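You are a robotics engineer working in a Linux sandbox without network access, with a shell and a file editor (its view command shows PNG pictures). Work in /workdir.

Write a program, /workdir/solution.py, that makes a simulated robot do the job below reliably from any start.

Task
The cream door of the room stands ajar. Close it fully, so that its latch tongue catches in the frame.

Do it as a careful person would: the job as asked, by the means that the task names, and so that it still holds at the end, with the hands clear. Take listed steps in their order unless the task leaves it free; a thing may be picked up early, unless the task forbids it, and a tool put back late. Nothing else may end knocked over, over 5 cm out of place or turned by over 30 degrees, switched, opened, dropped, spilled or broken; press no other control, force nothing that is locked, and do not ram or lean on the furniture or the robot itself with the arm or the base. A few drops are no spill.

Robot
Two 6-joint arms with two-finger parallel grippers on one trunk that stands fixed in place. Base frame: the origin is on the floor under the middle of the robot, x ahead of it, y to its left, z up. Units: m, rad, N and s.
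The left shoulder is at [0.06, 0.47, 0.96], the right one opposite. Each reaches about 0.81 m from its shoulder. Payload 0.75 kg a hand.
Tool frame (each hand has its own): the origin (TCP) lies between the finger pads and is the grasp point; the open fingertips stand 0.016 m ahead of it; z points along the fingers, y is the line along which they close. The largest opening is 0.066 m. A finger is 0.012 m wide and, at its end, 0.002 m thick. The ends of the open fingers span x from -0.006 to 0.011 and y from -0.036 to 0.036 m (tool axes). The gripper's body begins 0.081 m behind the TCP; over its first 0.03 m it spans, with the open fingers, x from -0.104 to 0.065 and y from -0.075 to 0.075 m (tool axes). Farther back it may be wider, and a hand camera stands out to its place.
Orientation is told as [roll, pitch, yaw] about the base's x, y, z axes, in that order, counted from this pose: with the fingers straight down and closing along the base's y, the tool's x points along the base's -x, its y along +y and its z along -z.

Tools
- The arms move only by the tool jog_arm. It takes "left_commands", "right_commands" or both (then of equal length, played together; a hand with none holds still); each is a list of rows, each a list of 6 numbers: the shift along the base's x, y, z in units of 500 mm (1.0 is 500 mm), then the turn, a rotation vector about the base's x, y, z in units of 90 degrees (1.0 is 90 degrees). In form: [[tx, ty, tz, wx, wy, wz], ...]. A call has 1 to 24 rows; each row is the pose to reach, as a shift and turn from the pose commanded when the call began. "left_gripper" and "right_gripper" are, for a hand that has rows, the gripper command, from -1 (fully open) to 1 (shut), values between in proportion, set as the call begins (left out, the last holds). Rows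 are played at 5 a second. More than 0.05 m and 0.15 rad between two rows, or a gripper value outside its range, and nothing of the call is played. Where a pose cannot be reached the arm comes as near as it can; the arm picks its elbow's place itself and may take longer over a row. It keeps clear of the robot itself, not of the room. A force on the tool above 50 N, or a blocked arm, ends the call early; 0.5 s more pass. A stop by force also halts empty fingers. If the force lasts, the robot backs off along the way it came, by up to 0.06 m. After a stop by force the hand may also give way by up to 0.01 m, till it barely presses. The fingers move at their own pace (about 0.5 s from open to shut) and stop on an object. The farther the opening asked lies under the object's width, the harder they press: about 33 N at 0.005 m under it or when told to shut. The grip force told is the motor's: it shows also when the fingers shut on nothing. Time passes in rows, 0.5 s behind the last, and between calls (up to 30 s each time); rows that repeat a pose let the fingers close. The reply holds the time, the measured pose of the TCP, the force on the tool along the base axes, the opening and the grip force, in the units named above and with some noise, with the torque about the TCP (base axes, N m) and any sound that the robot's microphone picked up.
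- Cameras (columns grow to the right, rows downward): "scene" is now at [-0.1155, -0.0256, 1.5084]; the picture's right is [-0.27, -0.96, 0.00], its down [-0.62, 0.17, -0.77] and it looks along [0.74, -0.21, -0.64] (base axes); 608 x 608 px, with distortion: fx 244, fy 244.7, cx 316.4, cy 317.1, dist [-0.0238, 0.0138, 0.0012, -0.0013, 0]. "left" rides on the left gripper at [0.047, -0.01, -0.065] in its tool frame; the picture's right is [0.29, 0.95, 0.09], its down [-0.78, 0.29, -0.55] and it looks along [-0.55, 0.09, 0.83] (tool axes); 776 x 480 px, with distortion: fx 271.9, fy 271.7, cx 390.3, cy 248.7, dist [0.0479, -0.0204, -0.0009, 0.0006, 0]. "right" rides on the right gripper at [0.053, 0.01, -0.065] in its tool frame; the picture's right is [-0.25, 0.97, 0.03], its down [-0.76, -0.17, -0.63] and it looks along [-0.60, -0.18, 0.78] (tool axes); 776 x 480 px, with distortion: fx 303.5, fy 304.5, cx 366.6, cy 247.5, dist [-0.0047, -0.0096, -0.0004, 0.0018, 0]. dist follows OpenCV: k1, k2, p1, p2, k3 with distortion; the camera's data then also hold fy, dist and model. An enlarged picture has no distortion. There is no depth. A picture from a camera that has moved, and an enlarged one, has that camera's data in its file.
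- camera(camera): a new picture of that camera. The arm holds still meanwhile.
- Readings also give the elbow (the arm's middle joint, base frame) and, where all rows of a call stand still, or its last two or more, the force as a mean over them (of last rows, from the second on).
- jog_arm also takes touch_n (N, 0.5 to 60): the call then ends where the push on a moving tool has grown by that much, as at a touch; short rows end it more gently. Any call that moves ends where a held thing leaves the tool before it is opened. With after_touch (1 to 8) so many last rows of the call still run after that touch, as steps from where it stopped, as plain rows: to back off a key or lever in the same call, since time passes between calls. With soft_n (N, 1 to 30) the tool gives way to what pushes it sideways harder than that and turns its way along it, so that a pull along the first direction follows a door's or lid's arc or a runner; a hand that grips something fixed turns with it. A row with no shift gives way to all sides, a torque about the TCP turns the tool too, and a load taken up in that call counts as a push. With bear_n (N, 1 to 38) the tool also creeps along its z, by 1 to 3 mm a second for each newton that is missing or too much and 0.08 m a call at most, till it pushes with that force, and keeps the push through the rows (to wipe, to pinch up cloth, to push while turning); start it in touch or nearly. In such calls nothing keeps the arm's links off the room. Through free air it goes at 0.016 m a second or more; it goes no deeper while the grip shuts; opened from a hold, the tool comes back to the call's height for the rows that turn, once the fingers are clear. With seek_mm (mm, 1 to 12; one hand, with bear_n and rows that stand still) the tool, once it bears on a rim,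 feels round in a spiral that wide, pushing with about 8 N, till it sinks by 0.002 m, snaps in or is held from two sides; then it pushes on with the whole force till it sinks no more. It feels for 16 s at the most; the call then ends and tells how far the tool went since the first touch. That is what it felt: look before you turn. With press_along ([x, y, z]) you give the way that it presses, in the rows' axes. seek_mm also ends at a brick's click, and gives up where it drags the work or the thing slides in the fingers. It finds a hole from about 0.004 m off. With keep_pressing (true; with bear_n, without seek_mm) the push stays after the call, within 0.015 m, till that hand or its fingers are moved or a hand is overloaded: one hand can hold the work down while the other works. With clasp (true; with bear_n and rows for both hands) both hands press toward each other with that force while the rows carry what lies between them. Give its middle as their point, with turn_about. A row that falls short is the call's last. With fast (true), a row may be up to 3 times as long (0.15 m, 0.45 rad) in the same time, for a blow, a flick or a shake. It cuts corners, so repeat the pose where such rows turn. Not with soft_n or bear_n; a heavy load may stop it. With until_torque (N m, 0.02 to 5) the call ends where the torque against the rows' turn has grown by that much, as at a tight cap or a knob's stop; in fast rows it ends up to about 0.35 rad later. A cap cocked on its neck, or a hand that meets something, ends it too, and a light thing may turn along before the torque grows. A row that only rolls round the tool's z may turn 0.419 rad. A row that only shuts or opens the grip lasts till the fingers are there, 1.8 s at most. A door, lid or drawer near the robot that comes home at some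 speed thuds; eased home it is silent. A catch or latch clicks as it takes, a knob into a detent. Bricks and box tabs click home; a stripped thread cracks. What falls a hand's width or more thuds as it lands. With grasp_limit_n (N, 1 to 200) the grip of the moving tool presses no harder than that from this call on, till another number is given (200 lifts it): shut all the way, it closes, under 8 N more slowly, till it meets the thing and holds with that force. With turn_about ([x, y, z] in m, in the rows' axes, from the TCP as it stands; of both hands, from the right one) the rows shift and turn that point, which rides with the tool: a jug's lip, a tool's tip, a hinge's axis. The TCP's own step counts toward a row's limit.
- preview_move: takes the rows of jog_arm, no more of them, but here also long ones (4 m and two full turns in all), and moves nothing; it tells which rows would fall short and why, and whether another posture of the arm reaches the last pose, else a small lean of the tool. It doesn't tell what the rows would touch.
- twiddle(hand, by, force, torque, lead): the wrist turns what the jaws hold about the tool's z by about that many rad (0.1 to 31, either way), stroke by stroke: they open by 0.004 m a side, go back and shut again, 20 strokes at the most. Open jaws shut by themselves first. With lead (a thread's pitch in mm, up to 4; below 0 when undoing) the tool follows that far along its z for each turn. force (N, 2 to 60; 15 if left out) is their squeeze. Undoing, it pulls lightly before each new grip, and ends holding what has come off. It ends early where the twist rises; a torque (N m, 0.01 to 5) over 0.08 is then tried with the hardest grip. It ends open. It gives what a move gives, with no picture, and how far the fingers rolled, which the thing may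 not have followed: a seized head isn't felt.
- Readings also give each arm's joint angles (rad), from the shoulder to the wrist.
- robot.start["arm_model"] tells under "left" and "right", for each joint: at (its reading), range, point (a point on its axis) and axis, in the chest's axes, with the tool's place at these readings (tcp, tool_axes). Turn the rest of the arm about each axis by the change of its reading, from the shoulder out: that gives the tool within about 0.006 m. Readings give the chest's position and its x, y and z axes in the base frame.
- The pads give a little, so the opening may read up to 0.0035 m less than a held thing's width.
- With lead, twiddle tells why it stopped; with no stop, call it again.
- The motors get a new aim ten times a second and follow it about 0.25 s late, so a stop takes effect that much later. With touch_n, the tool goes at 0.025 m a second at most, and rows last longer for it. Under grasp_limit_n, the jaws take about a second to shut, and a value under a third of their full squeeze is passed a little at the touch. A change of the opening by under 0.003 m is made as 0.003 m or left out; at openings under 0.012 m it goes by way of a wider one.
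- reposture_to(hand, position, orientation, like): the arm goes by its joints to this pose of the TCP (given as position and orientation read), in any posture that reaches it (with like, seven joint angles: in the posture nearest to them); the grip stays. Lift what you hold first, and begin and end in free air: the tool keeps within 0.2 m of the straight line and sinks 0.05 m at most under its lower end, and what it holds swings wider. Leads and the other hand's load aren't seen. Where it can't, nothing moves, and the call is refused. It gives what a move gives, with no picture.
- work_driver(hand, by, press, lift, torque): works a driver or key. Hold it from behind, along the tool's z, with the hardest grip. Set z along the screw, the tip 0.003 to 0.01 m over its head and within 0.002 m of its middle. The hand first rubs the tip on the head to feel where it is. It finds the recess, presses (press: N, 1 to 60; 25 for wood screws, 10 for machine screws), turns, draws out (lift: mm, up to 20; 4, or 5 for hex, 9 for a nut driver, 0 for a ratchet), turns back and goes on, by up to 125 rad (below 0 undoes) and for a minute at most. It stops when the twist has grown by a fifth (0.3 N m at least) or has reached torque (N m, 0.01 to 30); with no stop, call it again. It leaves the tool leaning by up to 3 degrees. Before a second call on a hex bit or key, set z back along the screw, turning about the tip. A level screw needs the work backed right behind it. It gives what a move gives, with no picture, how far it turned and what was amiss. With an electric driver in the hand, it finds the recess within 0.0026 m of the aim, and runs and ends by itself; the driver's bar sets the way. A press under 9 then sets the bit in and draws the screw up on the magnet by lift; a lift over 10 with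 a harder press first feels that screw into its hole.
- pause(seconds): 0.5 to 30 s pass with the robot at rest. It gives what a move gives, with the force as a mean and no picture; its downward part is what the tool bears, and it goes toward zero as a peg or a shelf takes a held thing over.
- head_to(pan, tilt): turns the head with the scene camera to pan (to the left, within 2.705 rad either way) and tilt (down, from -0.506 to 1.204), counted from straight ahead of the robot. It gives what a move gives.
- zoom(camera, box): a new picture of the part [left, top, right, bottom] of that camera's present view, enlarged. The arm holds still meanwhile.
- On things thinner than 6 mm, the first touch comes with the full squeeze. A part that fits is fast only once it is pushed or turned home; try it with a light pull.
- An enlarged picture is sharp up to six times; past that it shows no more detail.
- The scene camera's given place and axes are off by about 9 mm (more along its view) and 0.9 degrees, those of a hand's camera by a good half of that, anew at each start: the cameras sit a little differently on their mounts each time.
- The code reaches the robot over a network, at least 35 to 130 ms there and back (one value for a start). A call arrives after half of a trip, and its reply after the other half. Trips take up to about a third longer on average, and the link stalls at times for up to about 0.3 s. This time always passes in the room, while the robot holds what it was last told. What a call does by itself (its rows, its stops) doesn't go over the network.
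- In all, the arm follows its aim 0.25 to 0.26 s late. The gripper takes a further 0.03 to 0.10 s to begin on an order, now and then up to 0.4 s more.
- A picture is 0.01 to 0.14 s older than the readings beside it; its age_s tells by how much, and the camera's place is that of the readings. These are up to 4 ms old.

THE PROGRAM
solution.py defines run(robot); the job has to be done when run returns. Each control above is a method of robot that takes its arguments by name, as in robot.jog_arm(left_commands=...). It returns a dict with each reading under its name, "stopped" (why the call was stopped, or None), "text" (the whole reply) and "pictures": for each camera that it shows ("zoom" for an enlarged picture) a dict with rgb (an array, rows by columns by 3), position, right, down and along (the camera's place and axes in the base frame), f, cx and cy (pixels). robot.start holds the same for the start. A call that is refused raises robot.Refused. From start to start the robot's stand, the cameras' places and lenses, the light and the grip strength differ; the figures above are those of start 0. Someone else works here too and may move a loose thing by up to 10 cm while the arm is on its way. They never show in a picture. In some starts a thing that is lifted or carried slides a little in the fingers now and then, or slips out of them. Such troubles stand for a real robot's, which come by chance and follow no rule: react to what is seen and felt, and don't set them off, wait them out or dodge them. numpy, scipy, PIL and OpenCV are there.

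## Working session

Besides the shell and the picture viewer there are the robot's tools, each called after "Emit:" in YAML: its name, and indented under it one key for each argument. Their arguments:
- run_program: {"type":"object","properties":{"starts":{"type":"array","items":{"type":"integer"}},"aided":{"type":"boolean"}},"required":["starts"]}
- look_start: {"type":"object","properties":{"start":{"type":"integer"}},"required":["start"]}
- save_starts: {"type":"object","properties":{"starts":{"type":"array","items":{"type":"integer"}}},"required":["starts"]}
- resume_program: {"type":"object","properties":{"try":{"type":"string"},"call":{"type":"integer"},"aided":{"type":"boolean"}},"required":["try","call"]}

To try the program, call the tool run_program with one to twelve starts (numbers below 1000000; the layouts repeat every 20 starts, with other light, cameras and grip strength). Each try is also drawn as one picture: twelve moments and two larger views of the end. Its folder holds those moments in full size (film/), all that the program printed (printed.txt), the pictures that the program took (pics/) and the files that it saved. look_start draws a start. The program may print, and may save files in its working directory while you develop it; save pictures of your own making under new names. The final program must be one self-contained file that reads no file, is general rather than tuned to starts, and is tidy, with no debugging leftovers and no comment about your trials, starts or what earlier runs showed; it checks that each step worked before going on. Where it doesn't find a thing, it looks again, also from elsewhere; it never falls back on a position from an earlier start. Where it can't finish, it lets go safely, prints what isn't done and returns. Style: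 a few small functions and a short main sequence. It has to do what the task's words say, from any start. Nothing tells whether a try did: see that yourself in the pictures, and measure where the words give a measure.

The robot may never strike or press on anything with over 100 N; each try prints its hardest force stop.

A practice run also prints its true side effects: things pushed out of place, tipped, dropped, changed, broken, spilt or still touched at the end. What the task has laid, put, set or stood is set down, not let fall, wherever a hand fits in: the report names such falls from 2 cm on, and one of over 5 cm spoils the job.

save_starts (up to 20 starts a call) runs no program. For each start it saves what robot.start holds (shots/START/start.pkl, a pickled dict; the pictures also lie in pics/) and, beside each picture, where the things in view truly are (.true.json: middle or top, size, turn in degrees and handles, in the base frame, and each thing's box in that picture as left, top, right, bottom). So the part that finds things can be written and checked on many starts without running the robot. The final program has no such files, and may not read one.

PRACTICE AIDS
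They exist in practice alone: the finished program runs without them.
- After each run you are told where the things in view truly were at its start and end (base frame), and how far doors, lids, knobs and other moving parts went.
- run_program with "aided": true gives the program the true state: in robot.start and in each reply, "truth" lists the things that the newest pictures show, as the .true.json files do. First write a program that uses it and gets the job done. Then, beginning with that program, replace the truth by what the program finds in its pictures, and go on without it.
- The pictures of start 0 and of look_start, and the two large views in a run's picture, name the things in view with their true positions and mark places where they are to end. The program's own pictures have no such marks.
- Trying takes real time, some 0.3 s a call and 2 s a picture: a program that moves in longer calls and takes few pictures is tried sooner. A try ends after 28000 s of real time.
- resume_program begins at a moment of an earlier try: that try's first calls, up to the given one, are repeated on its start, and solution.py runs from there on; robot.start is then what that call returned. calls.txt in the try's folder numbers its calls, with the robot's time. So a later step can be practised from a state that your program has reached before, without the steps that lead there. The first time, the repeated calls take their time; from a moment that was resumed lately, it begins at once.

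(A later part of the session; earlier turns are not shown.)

View /workdir/my/m0.png

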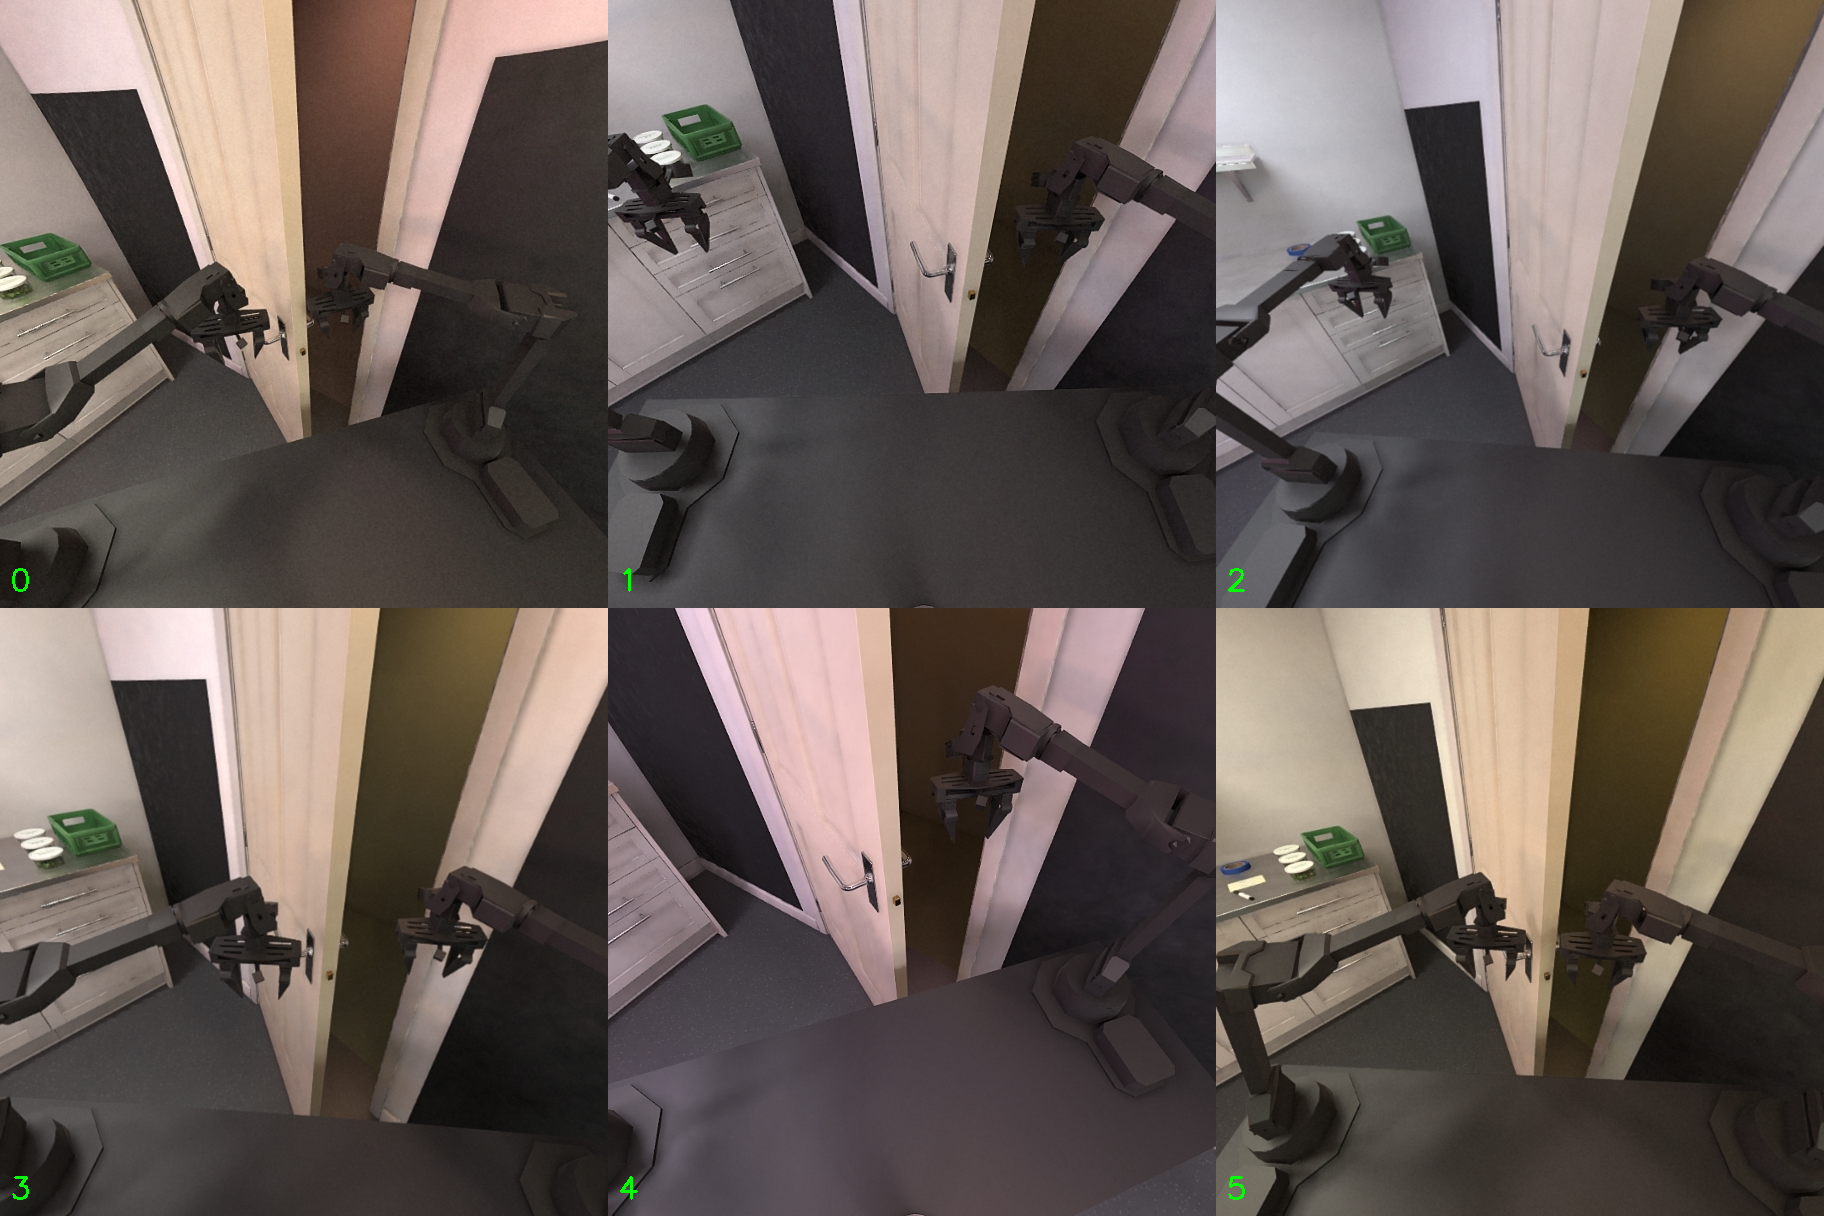

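View /workdir/my/m1.png

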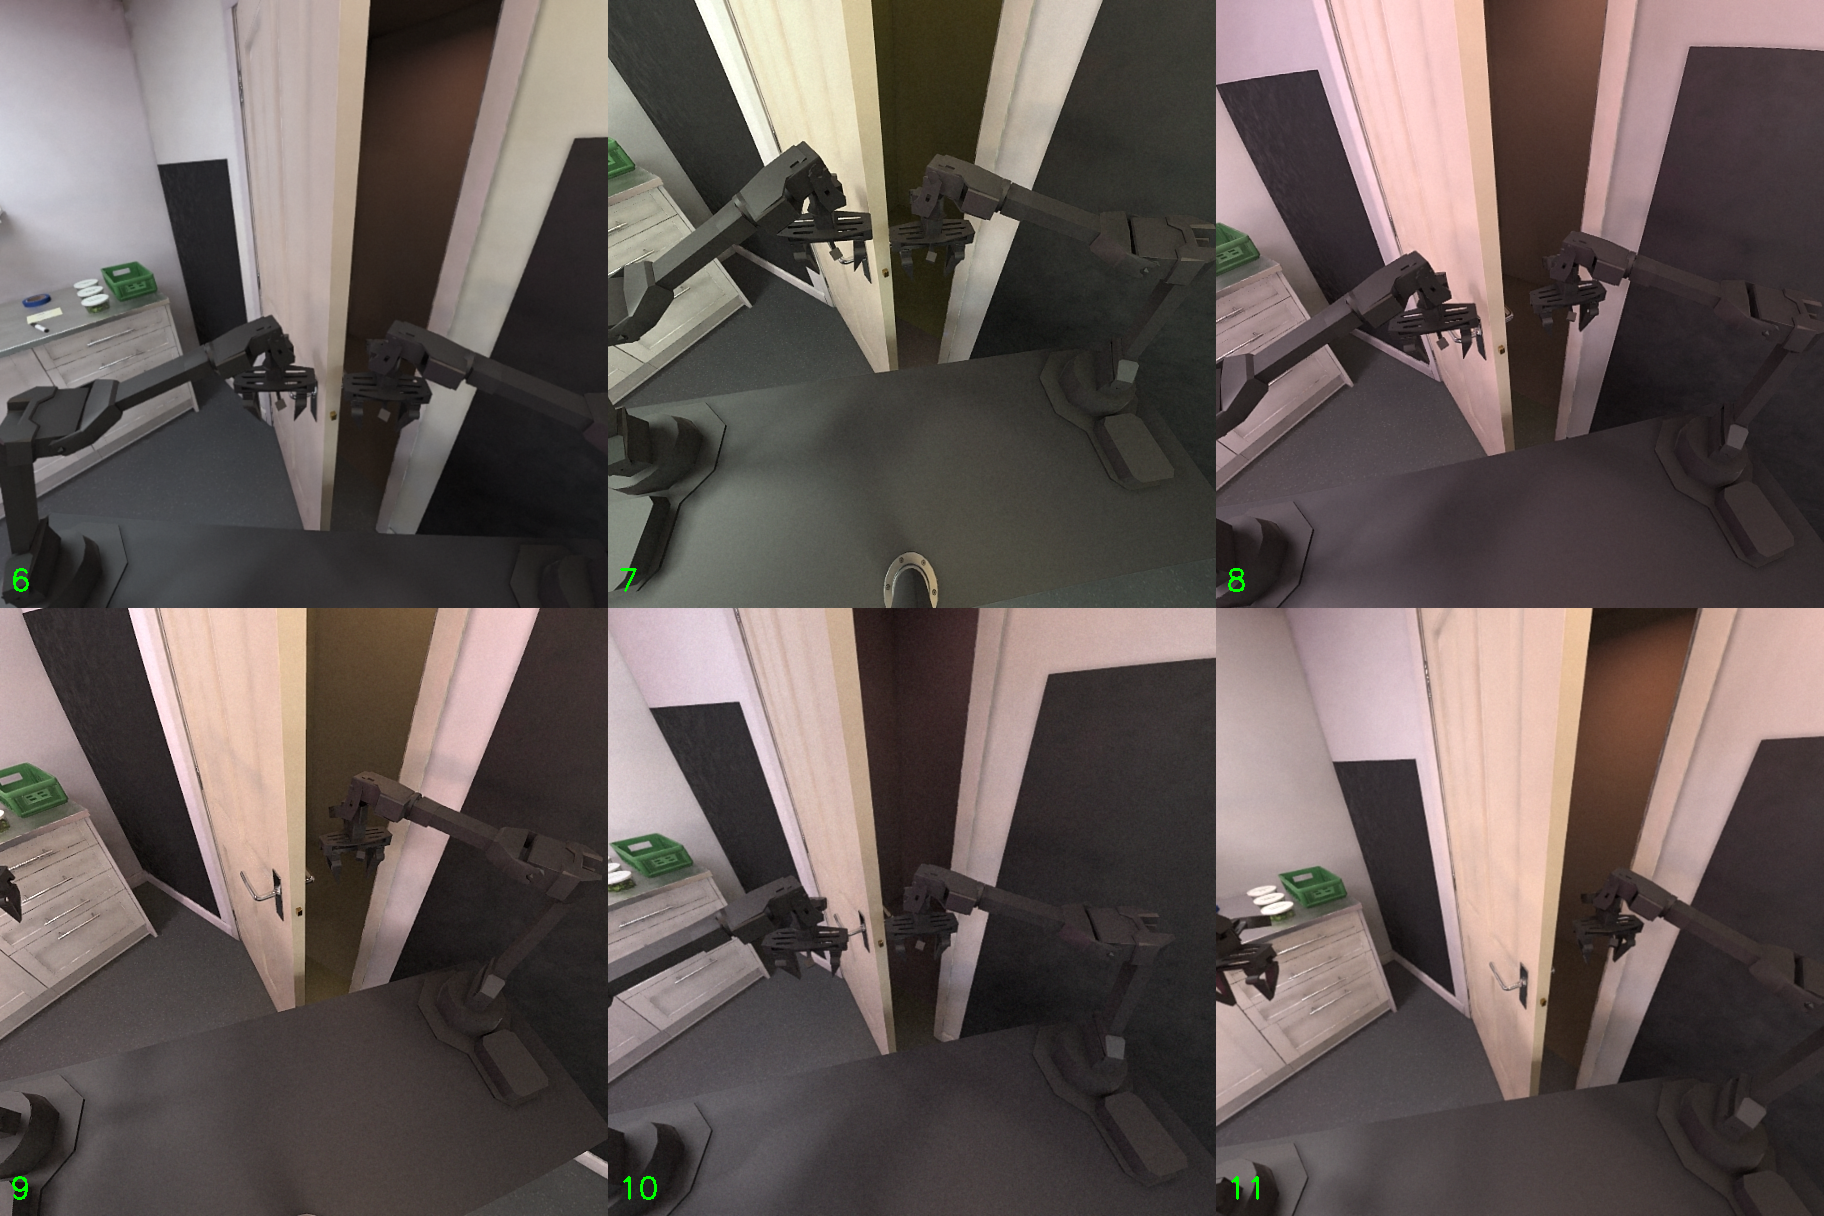

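View /workdir/my/m2.png

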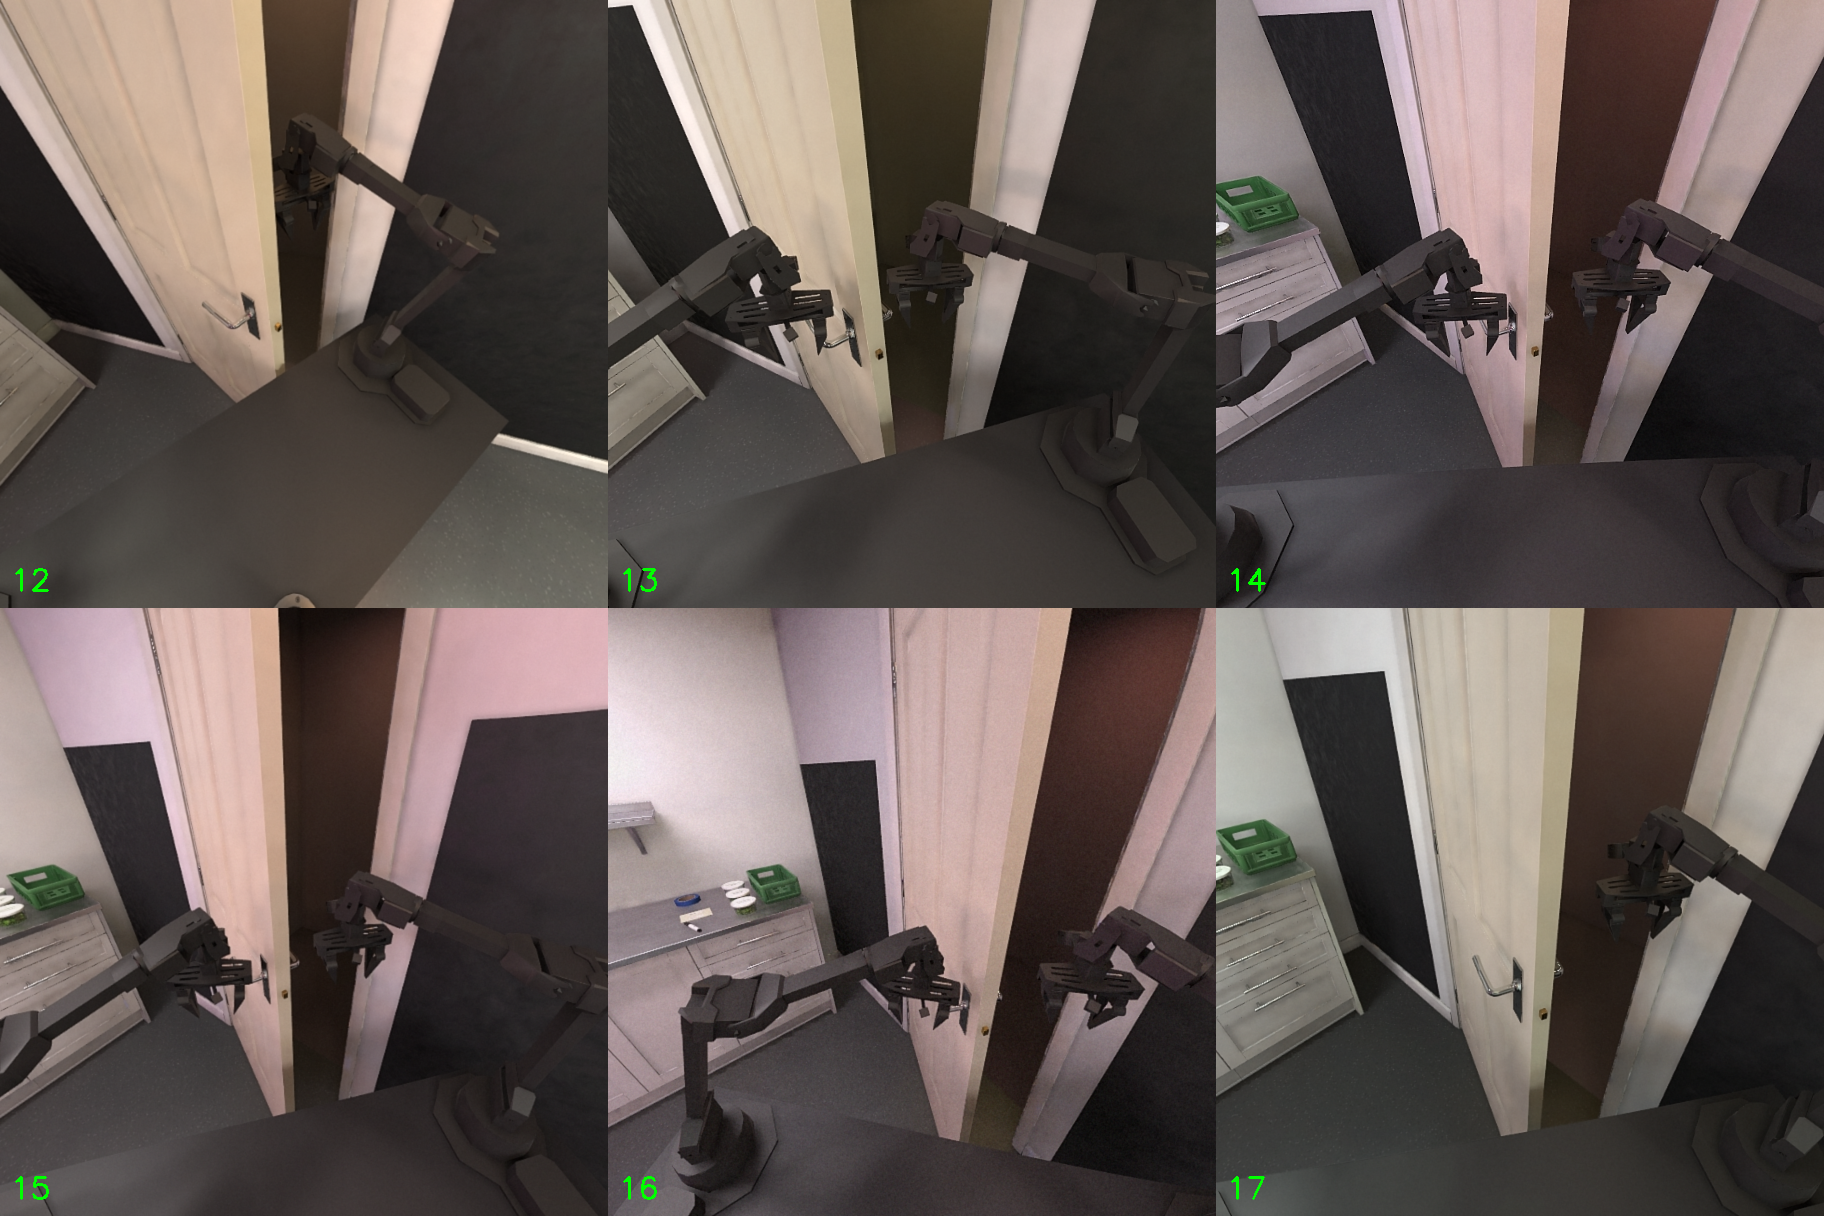

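Emit:
save_starts:
  starts: [20,21,22,23,24,25,26,27,28,29,30,31,32,33,34,35,36,37,38,39]

```text
shots/20: start.pkl, pics/000_scene.true.json, pics/000_right.true.json, pics/000_left.true.json
shots/21: start.pkl, pics/000_scene.true.json, pics/000_right.true.json, pics/000_left.true.json
shots/22: start.pkl, pics/000_scene.true.json, pics/000_right.true.json, pics/000_left.true.json
shots/23: start.pkl, pics/000_scene.true.json, pics/000_right.true.json, pics/000_left.true.json
shots/24: start.pkl, pics/000_scene.true.json, pics/000_right.true.json, pics/000_left.true.json
shots/25: start.pkl, pics/000_scene.true.json, pics/000_right.true.json, pics/000_left.true.json
shots/26: start.pkl, pics/000_scene.true.json, pics/000_right.true.json, pics/000_left.true.json
shots/27: start.pkl, pics/000_scene.true.json, pics/000_right.true.json, pics/000_left.true.json
shots/28: start.pkl, pics/000_scene.true.json, pics/000_right.true.json, pics/000_left.true.json
shots/29: start.pkl, pics/000_scene.true.json, pics/000_right.true.json, pics/000_left.true.json
shots/30: start.pkl, pics/000_scene.true.json, pics/000_right.true.json, pics/000_left.true.json
shots/31: start.pkl, pics/000_scene.true.json, pics/000_right.true.json, pics/000_left.true.json
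shots/32: start.pkl, pics/000_scene.true.json, pics/000_right.true.json, pics/000_left.true.json
shots/33: start.pkl, pics/000_scene.true.json, pics/000_right.true.json, pics/000_left.true.json
shots/34: start.pkl, pics/000_scene.true.json, pics/000_right.true.json, pics/000_left.true.json
shots/35: start.pkl, pics/000_scene.true.json, pics/000_right.true.json, pics/000_left.true.json
shots/36: start.pkl, pics/000_scene.true.json, pics/000_right.true.json, pics/000_left.true.json
shots/37: start.pkl, pics/000_scene.true.json, pics/000_right.true.json, pics/000_left.true.json
shots/38: start.pkl, pics/000_scene.true.json, pics/000_right.true.json, pics/000_left.true.json
shots/39: start.pkl, pics/000_scene.true.json, pics/000_right.true.json, pics/000_left.true.json
```

```bash
cd /workdir; cat > my/geo.py <<'E'
import pickle,numpy as np,json,sys,os
def load(s):
    d=pickle.load(open(f'/workdir/shots/{s}/start.pkl','rb'))
    t=json.load(open(f'/workdir/shots/{s}/pics/000_scene.true.json'))
    T={x['name']:x for x in t['things']}
    return d,T
if __name__=='__main__':
  S=np.array([.06,-.47])
  for s in sorted(map(int,os.listdir('shots')),key=lambda s:(s%20,s)):
    d,T=load(s)
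    H=np.array(T['door']['pivot'][:2]);L=np.array(T['door lever']['pivot'][:2])
    u=(L-H)/np.linalg.norm(L-H); a=np.arctan2(-u[1],-u[0]); w=a+np.radians(T['door']['now'])
    E=H+.78*u; uw=-np.array([np.cos(w),np.sin(w)]); nw=np.array([-np.sin(w),np.cos(w)])
    P=np.array(d['right_position'][:2])
    print(s,H,'z%.3f a %.1f now %.0f len %.3f'%(T['door']['pivot'][2],np.degrees(a),T['door']['now'],np.linalg.norm(L-H)),'edge r %.3f hd %.0f'%(np.linalg.norm(E-S),np.degrees(np.arctan2(*(E-S)[::-1]))),'wall %.3f along %.3f'%((S-H)@nw,(S-H)@uw-.78),'hand r %.2f hd %.0f'%(np.linalg.norm(P-S),np.degrees(np.arctan2(*(P-S)[::-1]))),'yaw',d['right_orientation'][2],d['left_orientation'][2])
E
python3 my/geo.py
```

```text
0 [1.07 0.18] z1.001 a 18.8 now 25 len 0.720 edge r 0.482 hd 56 wall 0.230 along 0.399 hand r 0.37 hd 50 yaw 0.001 0.0
20 [1.07 0.18] z1.001 a 18.8 now 25 len 0.720 edge r 0.482 hd 56 wall 0.230 along 0.399 hand r 0.33 hd 31 yaw 0.002 0.002
1 [1.062 0.136] z1.004 a 17.1 now 25 len 0.720 edge r 0.455 hd 56 wall 0.223 along 0.370 hand r 0.35 hd 39 yaw 0.002 0.0
21 [1.062 0.136] z1.004 a 17.1 now 25 len 0.720 edge r 0.455 hd 56 wall 0.223 along 0.370 hand r 0.36 hd 39 yaw 0.002 -0.002
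2 [1.021 0.159] z1.007 a 18.7 now 25 len 0.720 edge r 0.439 hd 60 wall 0.209 along 0.349 hand r 0.30 hd 37 yaw 0.002 0.0
22 [1.021 0.159] z1.007 a 18.7 now 25 len 0.720 edge r 0.439 hd 60 wall 0.209 along 0.349 hand r 0.36 hd 39 yaw 0.0 0.0
3 [1.107 0.296] z1.005 a 23.6 now 25 len 0.720 edge r 0.563 hd 54 wall 0.278 along 0.487 hand r 0.38 hd 40 yaw 0.002 0.0
23 [1.107 0.296] z1.005 a 23.6 now 25 len 0.720 edge r 0.563 hd 54 wall 0.278 along 0.487 hand r 0.37 hd 50 yaw 0.001 0.0
4 [1.056 0.122] z1.006 a 16.5 now 25 len 0.720 edge r 0.445 hd 56 wall 0.218 along 0.358 hand r 0.33 hd 38 yaw 0.0 0.0
24 [1.057 0.121] z1.006 a 16.4 now 25 len 0.720 edge r 0.446 hd 56 wall 0.217 along 0.359 hand r 0.33 hd 23 yaw -0.005 0.0
5 [1.06  0.282] z0.995 a 22.5 now 25 len 0.720 edge r 0.532 hd 58 wall 0.230 along 0.450 hand r 0.40 hd 60 yaw 0.0 0.0
25 [1.06  0.282] z0.995 a 22.5 now 25 len 0.720 edge r 0.532 hd 58 wall 0.230 along 0.450 hand r 0.38 hd 40 yaw 0.002 0.0
6 [1.06  0.277] z1.001 a 22.4 now 25 len 0.721 edge r 0.529 hd 58 wall 0.231 along 0.447 hand r 0.40 hd 60 yaw 0.0 0.0
26 [1.06  0.277] z1.001 a 22.4 now 25 len 0.721 edge r 0.529 hd 58 wall 0.231 along 0.447 hand r 0.40 hd 60 yaw 0.0 0.0
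7 [1.065 0.317] z1.006 a 24.1 now 25 len 0.721 edge r 0.553 hd 58 wall 0.244 along 0.473 hand r 0.42 hd 60 yaw 0.001 0.0
27 [1.065 0.317] z1.006 a 24.1 now 25 len 0.721 edge r 0.553 hd 58 wall 0.244 along 0.473 hand r 0.38 hd 50 yaw 0.002 0.002
8 [1.049 0.295] z1.007 a 24.5 now 25 len 0.720 edge r 0.522 hd 58 wall 0.256 along 0.444 hand r 0.37 hd 49 yaw 0.0 0.0
28 [1.049 0.295] z1.007 a 24.5 now 25 len 0.720 edge r 0.522 hd 58 wall 0.256 along 0.444 hand r 0.39 hd 50 yaw 0.0 0.0
9 [1.089 0.079] z1.006 a 13.9 now 25 len 0.720 edge r 0.452 hd 53 wall 0.219 along 0.366 hand r 0.35 hd 39 yaw 0.001 0.0
29 [1.089 0.079] z1.006 a 13.9 now 25 len 0.720 edge r 0.452 hd 53 wall 0.219 along 0.366 hand r 0.36 hd 27 yaw 0.002 0.0
10 [1.141 0.279] z1.004 a 20.9 now 25 len 0.720 edge r 0.588 hd 53 wall 0.255 along 0.510 hand r 0.42 hd 60 yaw -0.002 0.002
30 [1.141 0.279] z1.004 a 20.9 now 25 len 0.720 edge r 0.588 hd 53 wall 0.255 along 0.510 hand r 0.38 hd 50 yaw 0.0 0.0
11 [1.05  0.131] z1.003 a 18.9 now 25 len 0.720 edge r 0.430 hd 54 wall 0.253 along 0.350 hand r 0.32 hd 37 yaw 0.004 0.0
31 [1.05  0.131] z1.003 a 18.9 now 25 len 0.720 edge r 0.430 hd 54 wall 0.253 along 0.350 hand r 0.33 hd 20 yaw 0.002 -0.002
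12 [ 0.965 -0.034] z0.997 a 14.3 now 25 len 0.720 edge r 0.285 hd 58 wall 0.236 along 0.196 hand r 0.25 hd 21 yaw 0.0 -0.002
32 [ 0.965 -0.034] z0.997 a 14.3 now 25 len 0.720 edge r 0.285 hd 58 wall 0.236 along 0.196 hand r 0.29 hd 6 yaw 0.002 0.0
13 [1.018 0.262] z1.007 a 23.7 now 25 len 0.720 edge r 0.484 hd 60 wall 0.236 along 0.402 hand r 0.39 hd 50 yaw 0.002 0.0
33 [1.018 0.262] z1.007 a 23.7 now 25 len 0.720 edge r 0.484 hd 60 wall 0.236 along 0.402 hand r 0.37 hd 39 yaw 0.002 0.0
14 [1.068 0.23 ] z0.995 a 21.4 now 25 len 0.720 edge r 0.502 hd 56 wall 0.248 along 0.422 hand r 0.36 hd 49 yaw 0.0 0.0
34 [1.068 0.23 ] z0.995 a 21.4 now 25 len 0.720 edge r 0.502 hd 56 wall 0.248 along 0.422 hand r 0.34 hd 38 yaw 0.0 0.0
15 [1.114 0.175] z1.006 a 17.7 now 25 len 0.719 edge r 0.513 hd 53 wall 0.241 along 0.432 hand r 0.34 hd 49 yaw 0.002 0.0
35 [1.114 0.175] z1.006 a 17.7 now 25 len 0.719 edge r 0.513 hd 53 wall 0.241 along 0.432 hand r 0.33 hd 49 yaw 0.0 0.0
16 [1.046 0.302] z0.992 a 25.9 now 25 len 0.720 edge r 0.517 hd 57 wall 0.277 along 0.441 hand r 0.36 hd 49 yaw 0.002 -0.001
36 [1.046 0.302] z0.992 a 25.9 now 25 len 0.720 edge r 0.517 hd 57 wall 0.277 along 0.441 hand r 0.40 hd 60 yaw 0.002 0.0
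17 [1.062 0.068] z0.999 a 13.9 now 25 len 0.720 edge r 0.428 hd 55 wall 0.211 along 0.338 hand r 0.31 hd 32 yaw 0.002 0.002
37 [1.062 0.068] z0.999 a 13.9 now 25 len 0.720 edge r 0.428 hd 55 wall 0.211 along 0.338 hand r 0.34 hd 21 yaw 0.0 0.002
18 [1.067 0.295] z0.999 a 26.2 now 25 len 0.720 edge r 0.521 hd 54 wall 0.306 along 0.447 hand r 0.36 hd 39 yaw 0.002 0.0
38 [1.067 0.296] z0.999 a 26.3 now 25 len 0.720 edge r 0.521 hd 54 wall 0.307 along 0.448 hand r 0.35 hd 49 yaw 0.004 0.0
19 [1.069 0.07 ] z1.000 a 13.5 now 25 len 0.720 edge r 0.437 hd 55 wall 0.205 along 0.346 hand r 0.29 hd 36 yaw 0.0 0.0
39 [1.069 0.07 ] z1.000 a 13.5 now 25 len 0.720 edge r 0.437 hd 55 wall 0.205 along 0.346 hand r 0.32 hd 37 yaw 0.0 0.0
```

```bash
cd /workdir; cat > solution.py <<'E'
import numpy as np
from scipy.spatial.transform import Rotation as Rot

DOWN = Rot.from_matrix(np.diag([-1.0, 1.0, -1.0]))
SH = np.array([0.06, -0.47])

def unit(a): return np.array([np.cos(a), np.sin(a)])

class Hand:
    def __init__(self, robot, side):
        self.robot, self.side = robot, side
        self.pos = np.array(robot.start[side + "_position"])
        self.rot = Rot.from_euler("xyz", robot.start[side + "_orientation"]) * DOWN
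    def move(self, poses, step=0.03, **kw):
        rows = []
        p0, r0 = self.pos, self.rot
        for p, r in poses:
            p = np.array(p, float)
            w = (r * r0.inv()).as_rotvec()
            n = max(1, int(np.ceil(max(np.linalg.norm(p - p0) / step, np.linalg.norm(w) / 0.12))))
            rows += [(p0 + (p - p0) * k / n, Rot.from_rotvec(w * k / n) * r0) for k in range(1, n + 1)]
            p0, r0 = p, r
        for i in range(0, len(rows), 24):
            part = rows[i:i + 24]
            cmd = [[*((p - self.pos) / 0.5), *((r * self.rot.inv()).as_rotvec() / (np.pi / 2))] for p, r in part]
            rep = self.robot.jog_arm(**{self.side + "_commands": np.array(cmd).tolist()}, **kw)
            self.pos, self.rot = part[-1]
            s = self.side
            print('>>', s, 'cmd', self.pos.round(3), 'at', rep[s + '_position'], 'F', rep[s + '_contact_force'], 'q', rep[s + '_joint angles'], 't', rep['t'], rep['stopped'], {k: v for k, v in rep.items() if k not in self.robot.start})
            if rep['stopped']:
                print(rep['text'])
                self.pos = np.array(rep[s + "_position"])
                break
        return rep

def pointing(heading, dip):
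    return Rot.from_euler("yz", [-(np.pi / 2 - dip), heading]) * DOWN

def state(robot):
    r = robot.camera(camera='scene')
    print('   truth', [(x['name'], x['now']) for x in things(r) if 'now' in x])

def things(r):
    t = r['truth']
    return t['things'] if isinstance(t, dict) else t

def run(robot):
    T = {x['name']: x for x in things(robot.start)}
    H = np.array(T['door']['pivot'][:2]); L = np.array(T['door lever']['pivot'][:2])
    a = np.arctan2(*(H - L)[::-1]); w = a + np.radians(T['door']['now'])
    left, right = Hand(robot, 'left'), Hand(robot, 'right')
    rep = left.move([([0.25, 0.2, 1.15], DOWN), ([0.3, 0.47, 1.15], DOWN)] if left.pos[1] < 0.3 else [([0.3, 0.47, 1.15], DOWN)], step=0.045)
    print(rep['text'], rep.keys(), rep['pictures'].keys())
    E = H - 0.78 * unit(a)
    d = right.pos[:2] - SH
    r = min(np.linalg.norm(d), np.linalg.norm(E - SH) - 0.15, 0.27)
    h0 = np.arctan2(d[1], d[0])
    right.move([([*(SH + r * unit(h0)), 1.12], DOWN)], right_gripper=1)
    for pan, tilt in [(-0.2, 0.6), (-0.2, -0.3), (-1.3, 0.7)]:
        rep = robot.head_to(pan=pan, tilt=tilt)
    print(rep['text'], rep['pictures'].keys())
    robot.head_to(pan=-0.2, tilt=0.6)
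    def on_door(ang, off, z=1.2):
        return [*(H - 0.72 * unit(ang) + off * unit(ang + np.pi / 2)), z]
    pre = np.array(on_door(a, 0.12))
    h1 = np.arctan2(*(pre[:2] - SH)[::-1]) + 0.1
    right.move([([*(SH + r * unit(h)), 1.12], DOWN) for h in np.linspace(h0, h1, 6)[1:]])
    R = pointing(a - np.radians(55), 0.2)
    right.move([([*(SH + (r + 0.04) * unit(h1)), 1.2], R)])
    state(robot)
    right.move([(pre, R)])
    right.move([(on_door(a, 0.06), R)])
    state(robot)
    prev = a
    for deg in [20, 15, 10, 5, 3, 2, 1, 0, -1, -2, -3]:
        ang = w - np.radians(deg)
        rep = right.move([(on_door(ang, 0.035), R)] * 3, step=0.01)
        print(deg); state(robot)
        if rep['stopped']: break
    right.move([(on_door(w, 0.12), R)])
    state(robot)
E
```

```text
(no output)
```

Emit:
run_program:
  starts: [0]
  aided: true

```text
start 0: the program ran to its end; ended at 38 s after 32 calls; force stops 1, the hardest at 57 N; side effects: none; picture: runs/003_start0/film.png
truly, at the start (base frame, m): door middle [0.705, 0.033, 1.0], turned to 25.0 degrees (shut 0.0, open 100.0); door lever middle [0.431, -0.058, 1.022], turned to -0.0 degrees (shut 0.0, open 40.0)
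truly, at the end (base frame, m): door middle [0.705, 0.033, 1.0], turned to 25.0 degrees (shut 0.0, open 100.0); door lever middle [0.431, -0.058, 1.022], turned to -0.0 degrees (shut 0.0, open 40.0)
truly, parts that move: door turns from 0 (shut) to 100 (open) degrees: 25 at the start, 25 to 25 on the way, 25 at the end; door lever turns from 0 (shut) to 40 (open) degrees: -0 at the start, -0 to -0 on the way, -0 at the end
 2.22], 'right_mean force': [-12.37, 17.19, 5.16], "right joints allow a turn about the tool's z of": [1.571, -4.363]}
1
   truth [('door', 25.0), ('door lever', -0.0)]
>> right cmd [ 0.526 -0.293  1.2  ] at [0.4434, -0.3802, 1.1844] F [-37.0, 22.6, 2.7] q [0.672, -0.237, 0.0, 1.805, -1.112, 1.22, 1.351] t 34.8 None {'left_mean force': [4.01, -1.25, 2.25], 'right_mean force': [-36.53, 22.99, 2.86], "right joints allow a turn about the tool's z of": [1.571, -4.363]}
0
   truth [('door', 25.0), ('door lever', -0.0)]
>> right cmd [ 0.534 -0.302  1.2  ] at [0.4431, -0.378, 1.1849] F [-0.9, 0.9, -0.9] q [0.672, -0.244, 0.0, 1.805, -1.1, 1.208, 1.342] t 35.9 stopped in row 3 (right hand): the force on the tool passed its limit at 57 N (the readings are from after the stop); the commanded pose is now the measured one {"right joints allow a turn about the tool's z of": [1.571, -4.363], 'stops so far': '1, the hardest at 57 N', 'stopped in row 3 (right hand)': 'the force on the tool passed its limit at 57 N (the readings are from after the stop); the commanded pose is now the measured one'}
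t: 35.9
left_position: [0.302, 0.4721, 1.1536]
left_orientation: [-0.021, 0.004, 0.002]
left_contact_force: [2.8, -0.7, 4.5]
left_ft_torque: [0.01, 0.3, 0.06]
left_grip_width: 0.0659
left_finger_force: 0.1
left_joint angles: [-0.026, -0.339, 0.0, 1.602, 0.023, 1.881, -0.017]
left_elbow: [0.0171, 0.4691, 1.2631]
right_position: [0.4431, -0.378, 1.1849]
right_orientation: [-0.08, -1.136, -0.401]
right_contact_force: [-0.9, 0.9, -0.9]
right_ft_torque: [0.15, 0.04, 0.26]
right_grip_width: 0.0
right_finger_force: 0.1
right_joint angles: [0.672, -0.244, 0.0, 1.805, -1.1, 1.208, 1.342]
right_elbow: [0.0478, -0.4789, 1.2649]
right joints allow a turn about the tool's z of: [1.571, -4.363]
chest position: [0.0002, 0.0, 0.96]
chest axes: [[1.0, 0.0001, -0.0001], [-0.0001, 1.0, -0.0002], [0.0001, 0.0002, 1.0]]
head pan, tilt: [-0.202, 0.599]
stops so far: 1, the hardest at 57 N
stopped in row 3 (right hand): the force on the tool passed its limit at 57 N (the readings are from after the stop); the commanded pose is now the measured one
-1
   truth [('door', 25.0), ('door lever', -0.0)]
>> right cmd [ 0.467 -0.232  1.2  ] at [0.4645, -0.2358, 1.1982] F [-9.3, -13.2, -8.4] q [0.918, 0.159, 0.0, 1.297, -1.124, 1.482, 1.358] t 37.6 None {"right joints allow a turn about the tool's z of": [1.571, -4.363], 'stops so far': '1, the hardest at 57 N'}
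   truth [('door', 25.0), ('door lever', -0.0)]
```

View /workdir/runs/003_start0/film.png

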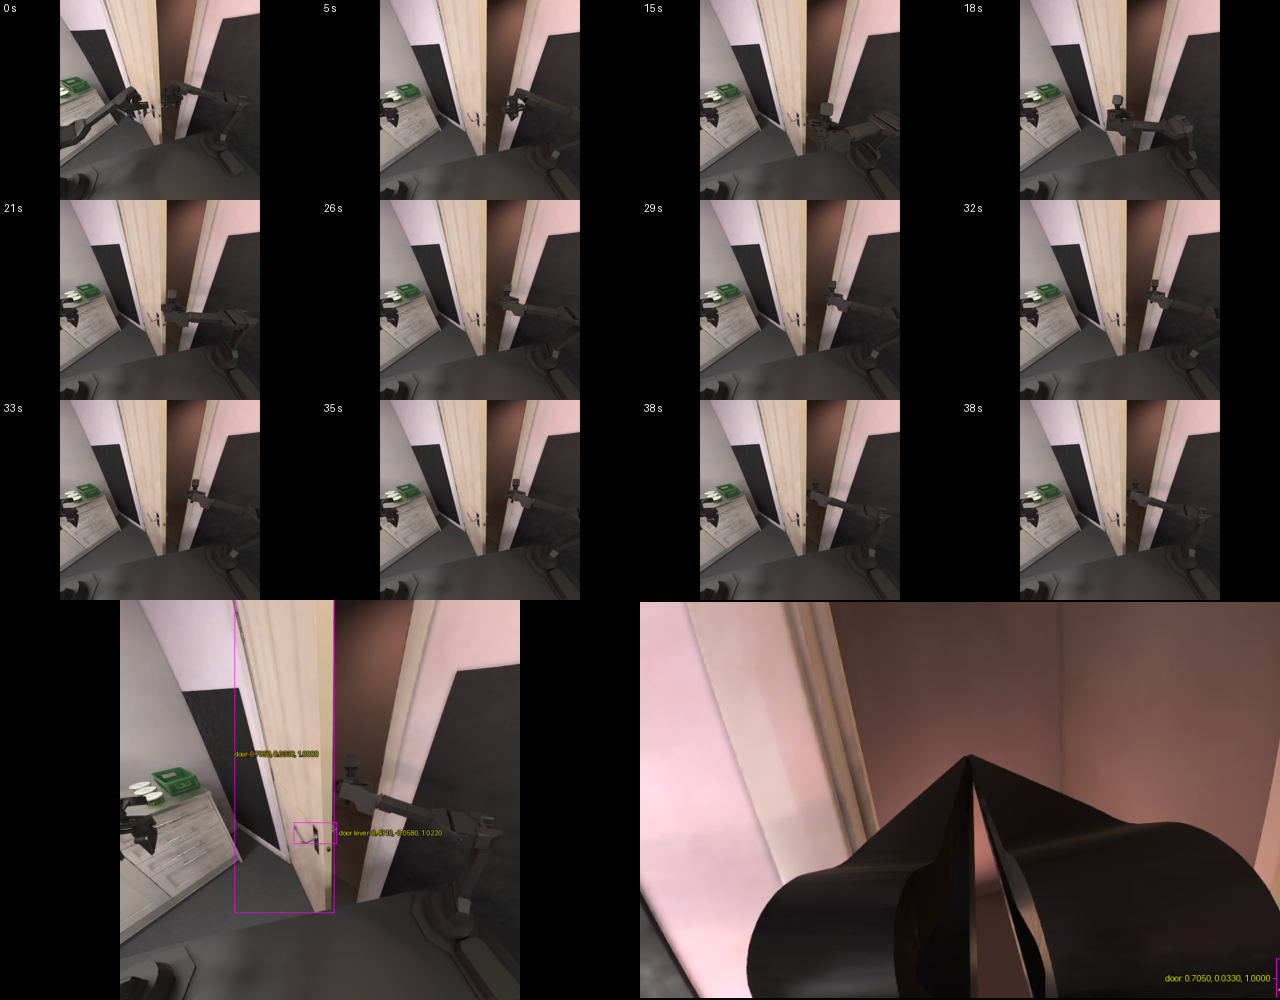

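```bash
cd /workdir/runs/003_start0; ls . pics film| head -70 | tr '\n' ' '; grep -E "^>>|dict_keys" printed.txt | cut -c1-210; cat calls.txt | cut -c1-150| head -12
```

```text
.: calls.txt film film.png pics printed.txt solution.py  film: 00_0s.png 01_5s.png 02_15s.png 03_18s.png 04_21s.png 05_26s.png 06_29s.png 07_32s.png 08_33s.png 09_35s.png 10_38s.png 11_38s.png  pics: 000_left.json 000_left.png 000_right.json 000_right.png 000_scene.json 000_scene.png 011_scene.json 011_scene.png 014_scene.json 014_scene.png 016_scene.json 016_scene.png 018_scene.json 018_scene.png 020_scene.json 020_scene.png 022_scene.json 022_scene.png 024_scene.json 024_scene.png 026_scene.json 026_scene.png 028_scene.json 028_scene.png 030_scene.json 030_scene.png 032_scene.json 032_scene.png 034_scene.json 034_scene.png >> left cmd [0.3  0.47 1.15] at [0.302, 0.4704, 1.1537] F [4.0, -0.5, 2.4] q [-0.017, -0.339, 0.0, 1.602, 0.021, 1.881, -0.014] t 2.8 None {"left joints allow a turn about the tool's z of": [2.967, -2.967]}
head pan, tilt: [-0.272, 0.695] dict_keys(['stopped', 'text', 't', 'left_position', 'left_orientation', 'left_contact_force', 'left_ft_torque', 'left_grip_width', 'left_finger_force', 'left_joint angles', 'left
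>> right cmd [ 0.235 -0.264  1.12 ] at [0.2365, -0.2602, 1.1193] F [9.2, 9.5, 8.2] q [0.871, -0.26, 0.0, 1.649, 0.002, 1.759, 0.867] t 4.2 None {"right joints allow a turn about the tool's z of": [2.094, -3.84]
head pan, tilt: [-1.299, 0.698] dict_keys([])
>> right cmd [ 0.165 -0.221  1.12 ] at [0.1659, -0.2196, 1.1196] F [4.6, 9.1, 7.2] q [1.171, -0.267, 0.0, 1.656, 0.0, 1.759, 1.168] t 12.2 None {"right joints allow a turn about the tool's z of": [1.745, -4.189
>> right cmd [ 0.18  -0.184  1.2  ] at [0.1798, -0.1905, 1.1909] F [2.7, -12.5, -7.0] q [1.669, 0.07, 0.0, 1.47, -1.124, 2.19, 1.742] t 15.2 None {'right hand out of reach, approached as far as the arm can': 'r
>> right cmd [0.35  0.062 1.2  ] at [0.2757, -0.046, 1.189] F [-2.1, -13.1, -2.2] q [1.461, 0.812, 0.0, 0.278, -1.407, 2.121, 1.145] t 17.1 None {'right hand out of reach, approached as far as the arm can': 'ro
>> right cmd [0.369 0.005 1.2  ] at [0.2961, -0.0959, 1.1779] F [2.8, 24.5, 7.6] q [1.407, 0.452, 0.0, 0.969, -1.237, 2.0, 1.473] t 18.4 None {"right joints allow a turn about the tool's z of": [1.571, -4.538]}
>> right cmd [ 0.397 -0.078  1.2  ] at [0.3246, -0.1805, 1.1816] F [3.2, 18.9, 6.5] q [1.302, 0.152, 0.0, 1.398, -1.19, 1.857, 1.567] t 21.2 None {'left_mean force': [4.01, -1.23, 2.16], 'right_mean force': [3.
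>> right cmd [ 0.422 -0.136  1.2  ] at [0.3508, -0.2389, 1.1836] F [4.8, 16.0, 5.7] q [1.187, -0.007, 0.0, 1.592, -1.189, 1.735, 1.566] t 23.7 None {'left_mean force': [3.84, -1.24, 2.51], 'right_mean force': [
>> right cmd [ 0.452 -0.191  1.2  ] at [0.3824, -0.2948, 1.1828] F [6.1, 14.0, 5.6] q [1.028, -0.127, 0.0, 1.724, -1.189, 1.581, 1.522] t 26.2 None {'left_mean force': [3.81, -1.4, 2.46], 'right_mean force': [5
>> right cmd [ 0.487 -0.244  1.2  ] at [0.4174, -0.3475, 1.1848] F [8.2, 12.4, 6.0] q [0.834, -0.197, 0.0, 1.789, -1.183, 1.403, 1.445] t 28.7 None {'left_mean force': [3.59, -0.92, 2.24], 'right_mean force': [
>> right cmd [ 0.502 -0.264  1.2  ] at [0.4341, -0.3689, 1.1841] F [8.9, 10.9, 5.5] q [0.744, -0.209, 0.0, 1.799, -1.175, 1.319, 1.41] t 30.3 None {'left_mean force': [3.82, -1.18, 2.2], 'right_mean force': [9.
>> right cmd [ 0.51  -0.274  1.2  ] at [0.4416, -0.3792, 1.1842] F [7.9, 10.4, 4.1] q [0.7, -0.213, 0.0, 1.803, -1.169, 1.281, 1.391] t 31.8 None {'left_mean force': [3.99, -1.52, 2.72], 'right_mean force': [8.
>> right cmd [ 0.518 -0.283  1.2  ] at [0.4426, -0.3797, 1.1841] F [-12.6, 17.4, 4.8] q [0.686, -0.225, 0.0, 1.805, -1.143, 1.251, 1.372] t 33.3 None {'left_mean force': [3.98, -1.52, 2.22], 'right_mean force':
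>> right cmd [ 0.526 -0.293  1.2  ] at [0.4434, -0.3802, 1.1844] F [-37.0, 22.6, 2.7] q [0.672, -0.237, 0.0, 1.805, -1.112, 1.22, 1.351] t 34.8 None {'left_mean force': [4.01, -1.25, 2.25], 'right_mean force': 
>> right cmd [ 0.534 -0.302  1.2  ] at [0.4431, -0.378, 1.1849] F [-0.9, 0.9, -0.9] q [0.672, -0.244, 0.0, 1.805, -1.1, 1.208, 1.342] t 35.9 stopped in row 3 (right hand): the force on the tool passed its limit
>> right cmd [ 0.467 -0.232  1.2  ] at [0.4645, -0.2358, 1.1982] F [-9.3, -13.2, -8.4] q [0.918, 0.159, 0.0, 1.297, -1.124, 1.482, 1.358] t 37.6 None {"right joints allow a turn about the tool's z of": [1.571, 
1 2.8 s jog_arm
2 4.2 s jog_arm
3 5.3 s head_to
4 7.0 s head_to
5 8.8 s head_to
6 10.6 s head_to
7 12.2 s jog_arm
8 15.2 s jog_arm
9 15.2 s camera
10 17.1 s jog_arm
11 18.4 s jog_arm
12 18.4 s camera
```

```bash
cd /workdir/runs/003_start0; grep -o "'right hand out of reach[^}]*" printed.txt | cut -c1-500; python3 -c "
import cv2,numpy as np
a=[cv2.resize(cv2.imread(f'pics/{n}_scene.png')[200:500,230:530],None,fx=2,fy=2,interpolation=cv2.INTER_CUBIC) for n in ['011','014','018']]
cv2.imwrite('/workdir/my/a.png',(255*(np.hstack(a)/255)**0.6).astype('uint8'))"
```

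```text
'right hand out of reach, approached as far as the arm can': 'row 12 (row 12: joint 5 at its end (1 is at the shoulder); short by 0.006 m and 0.087 rad)', "right joints allow a turn about the tool's z of": [1.222, -4.712]
'right hand out of reach, approached as far as the arm can': 'row 6 (row 6: the arm is stretched; short by 0.007 m and 0.0 rad)', "right joints allow a turn about the tool's z of": [1.92, -4.189]
```

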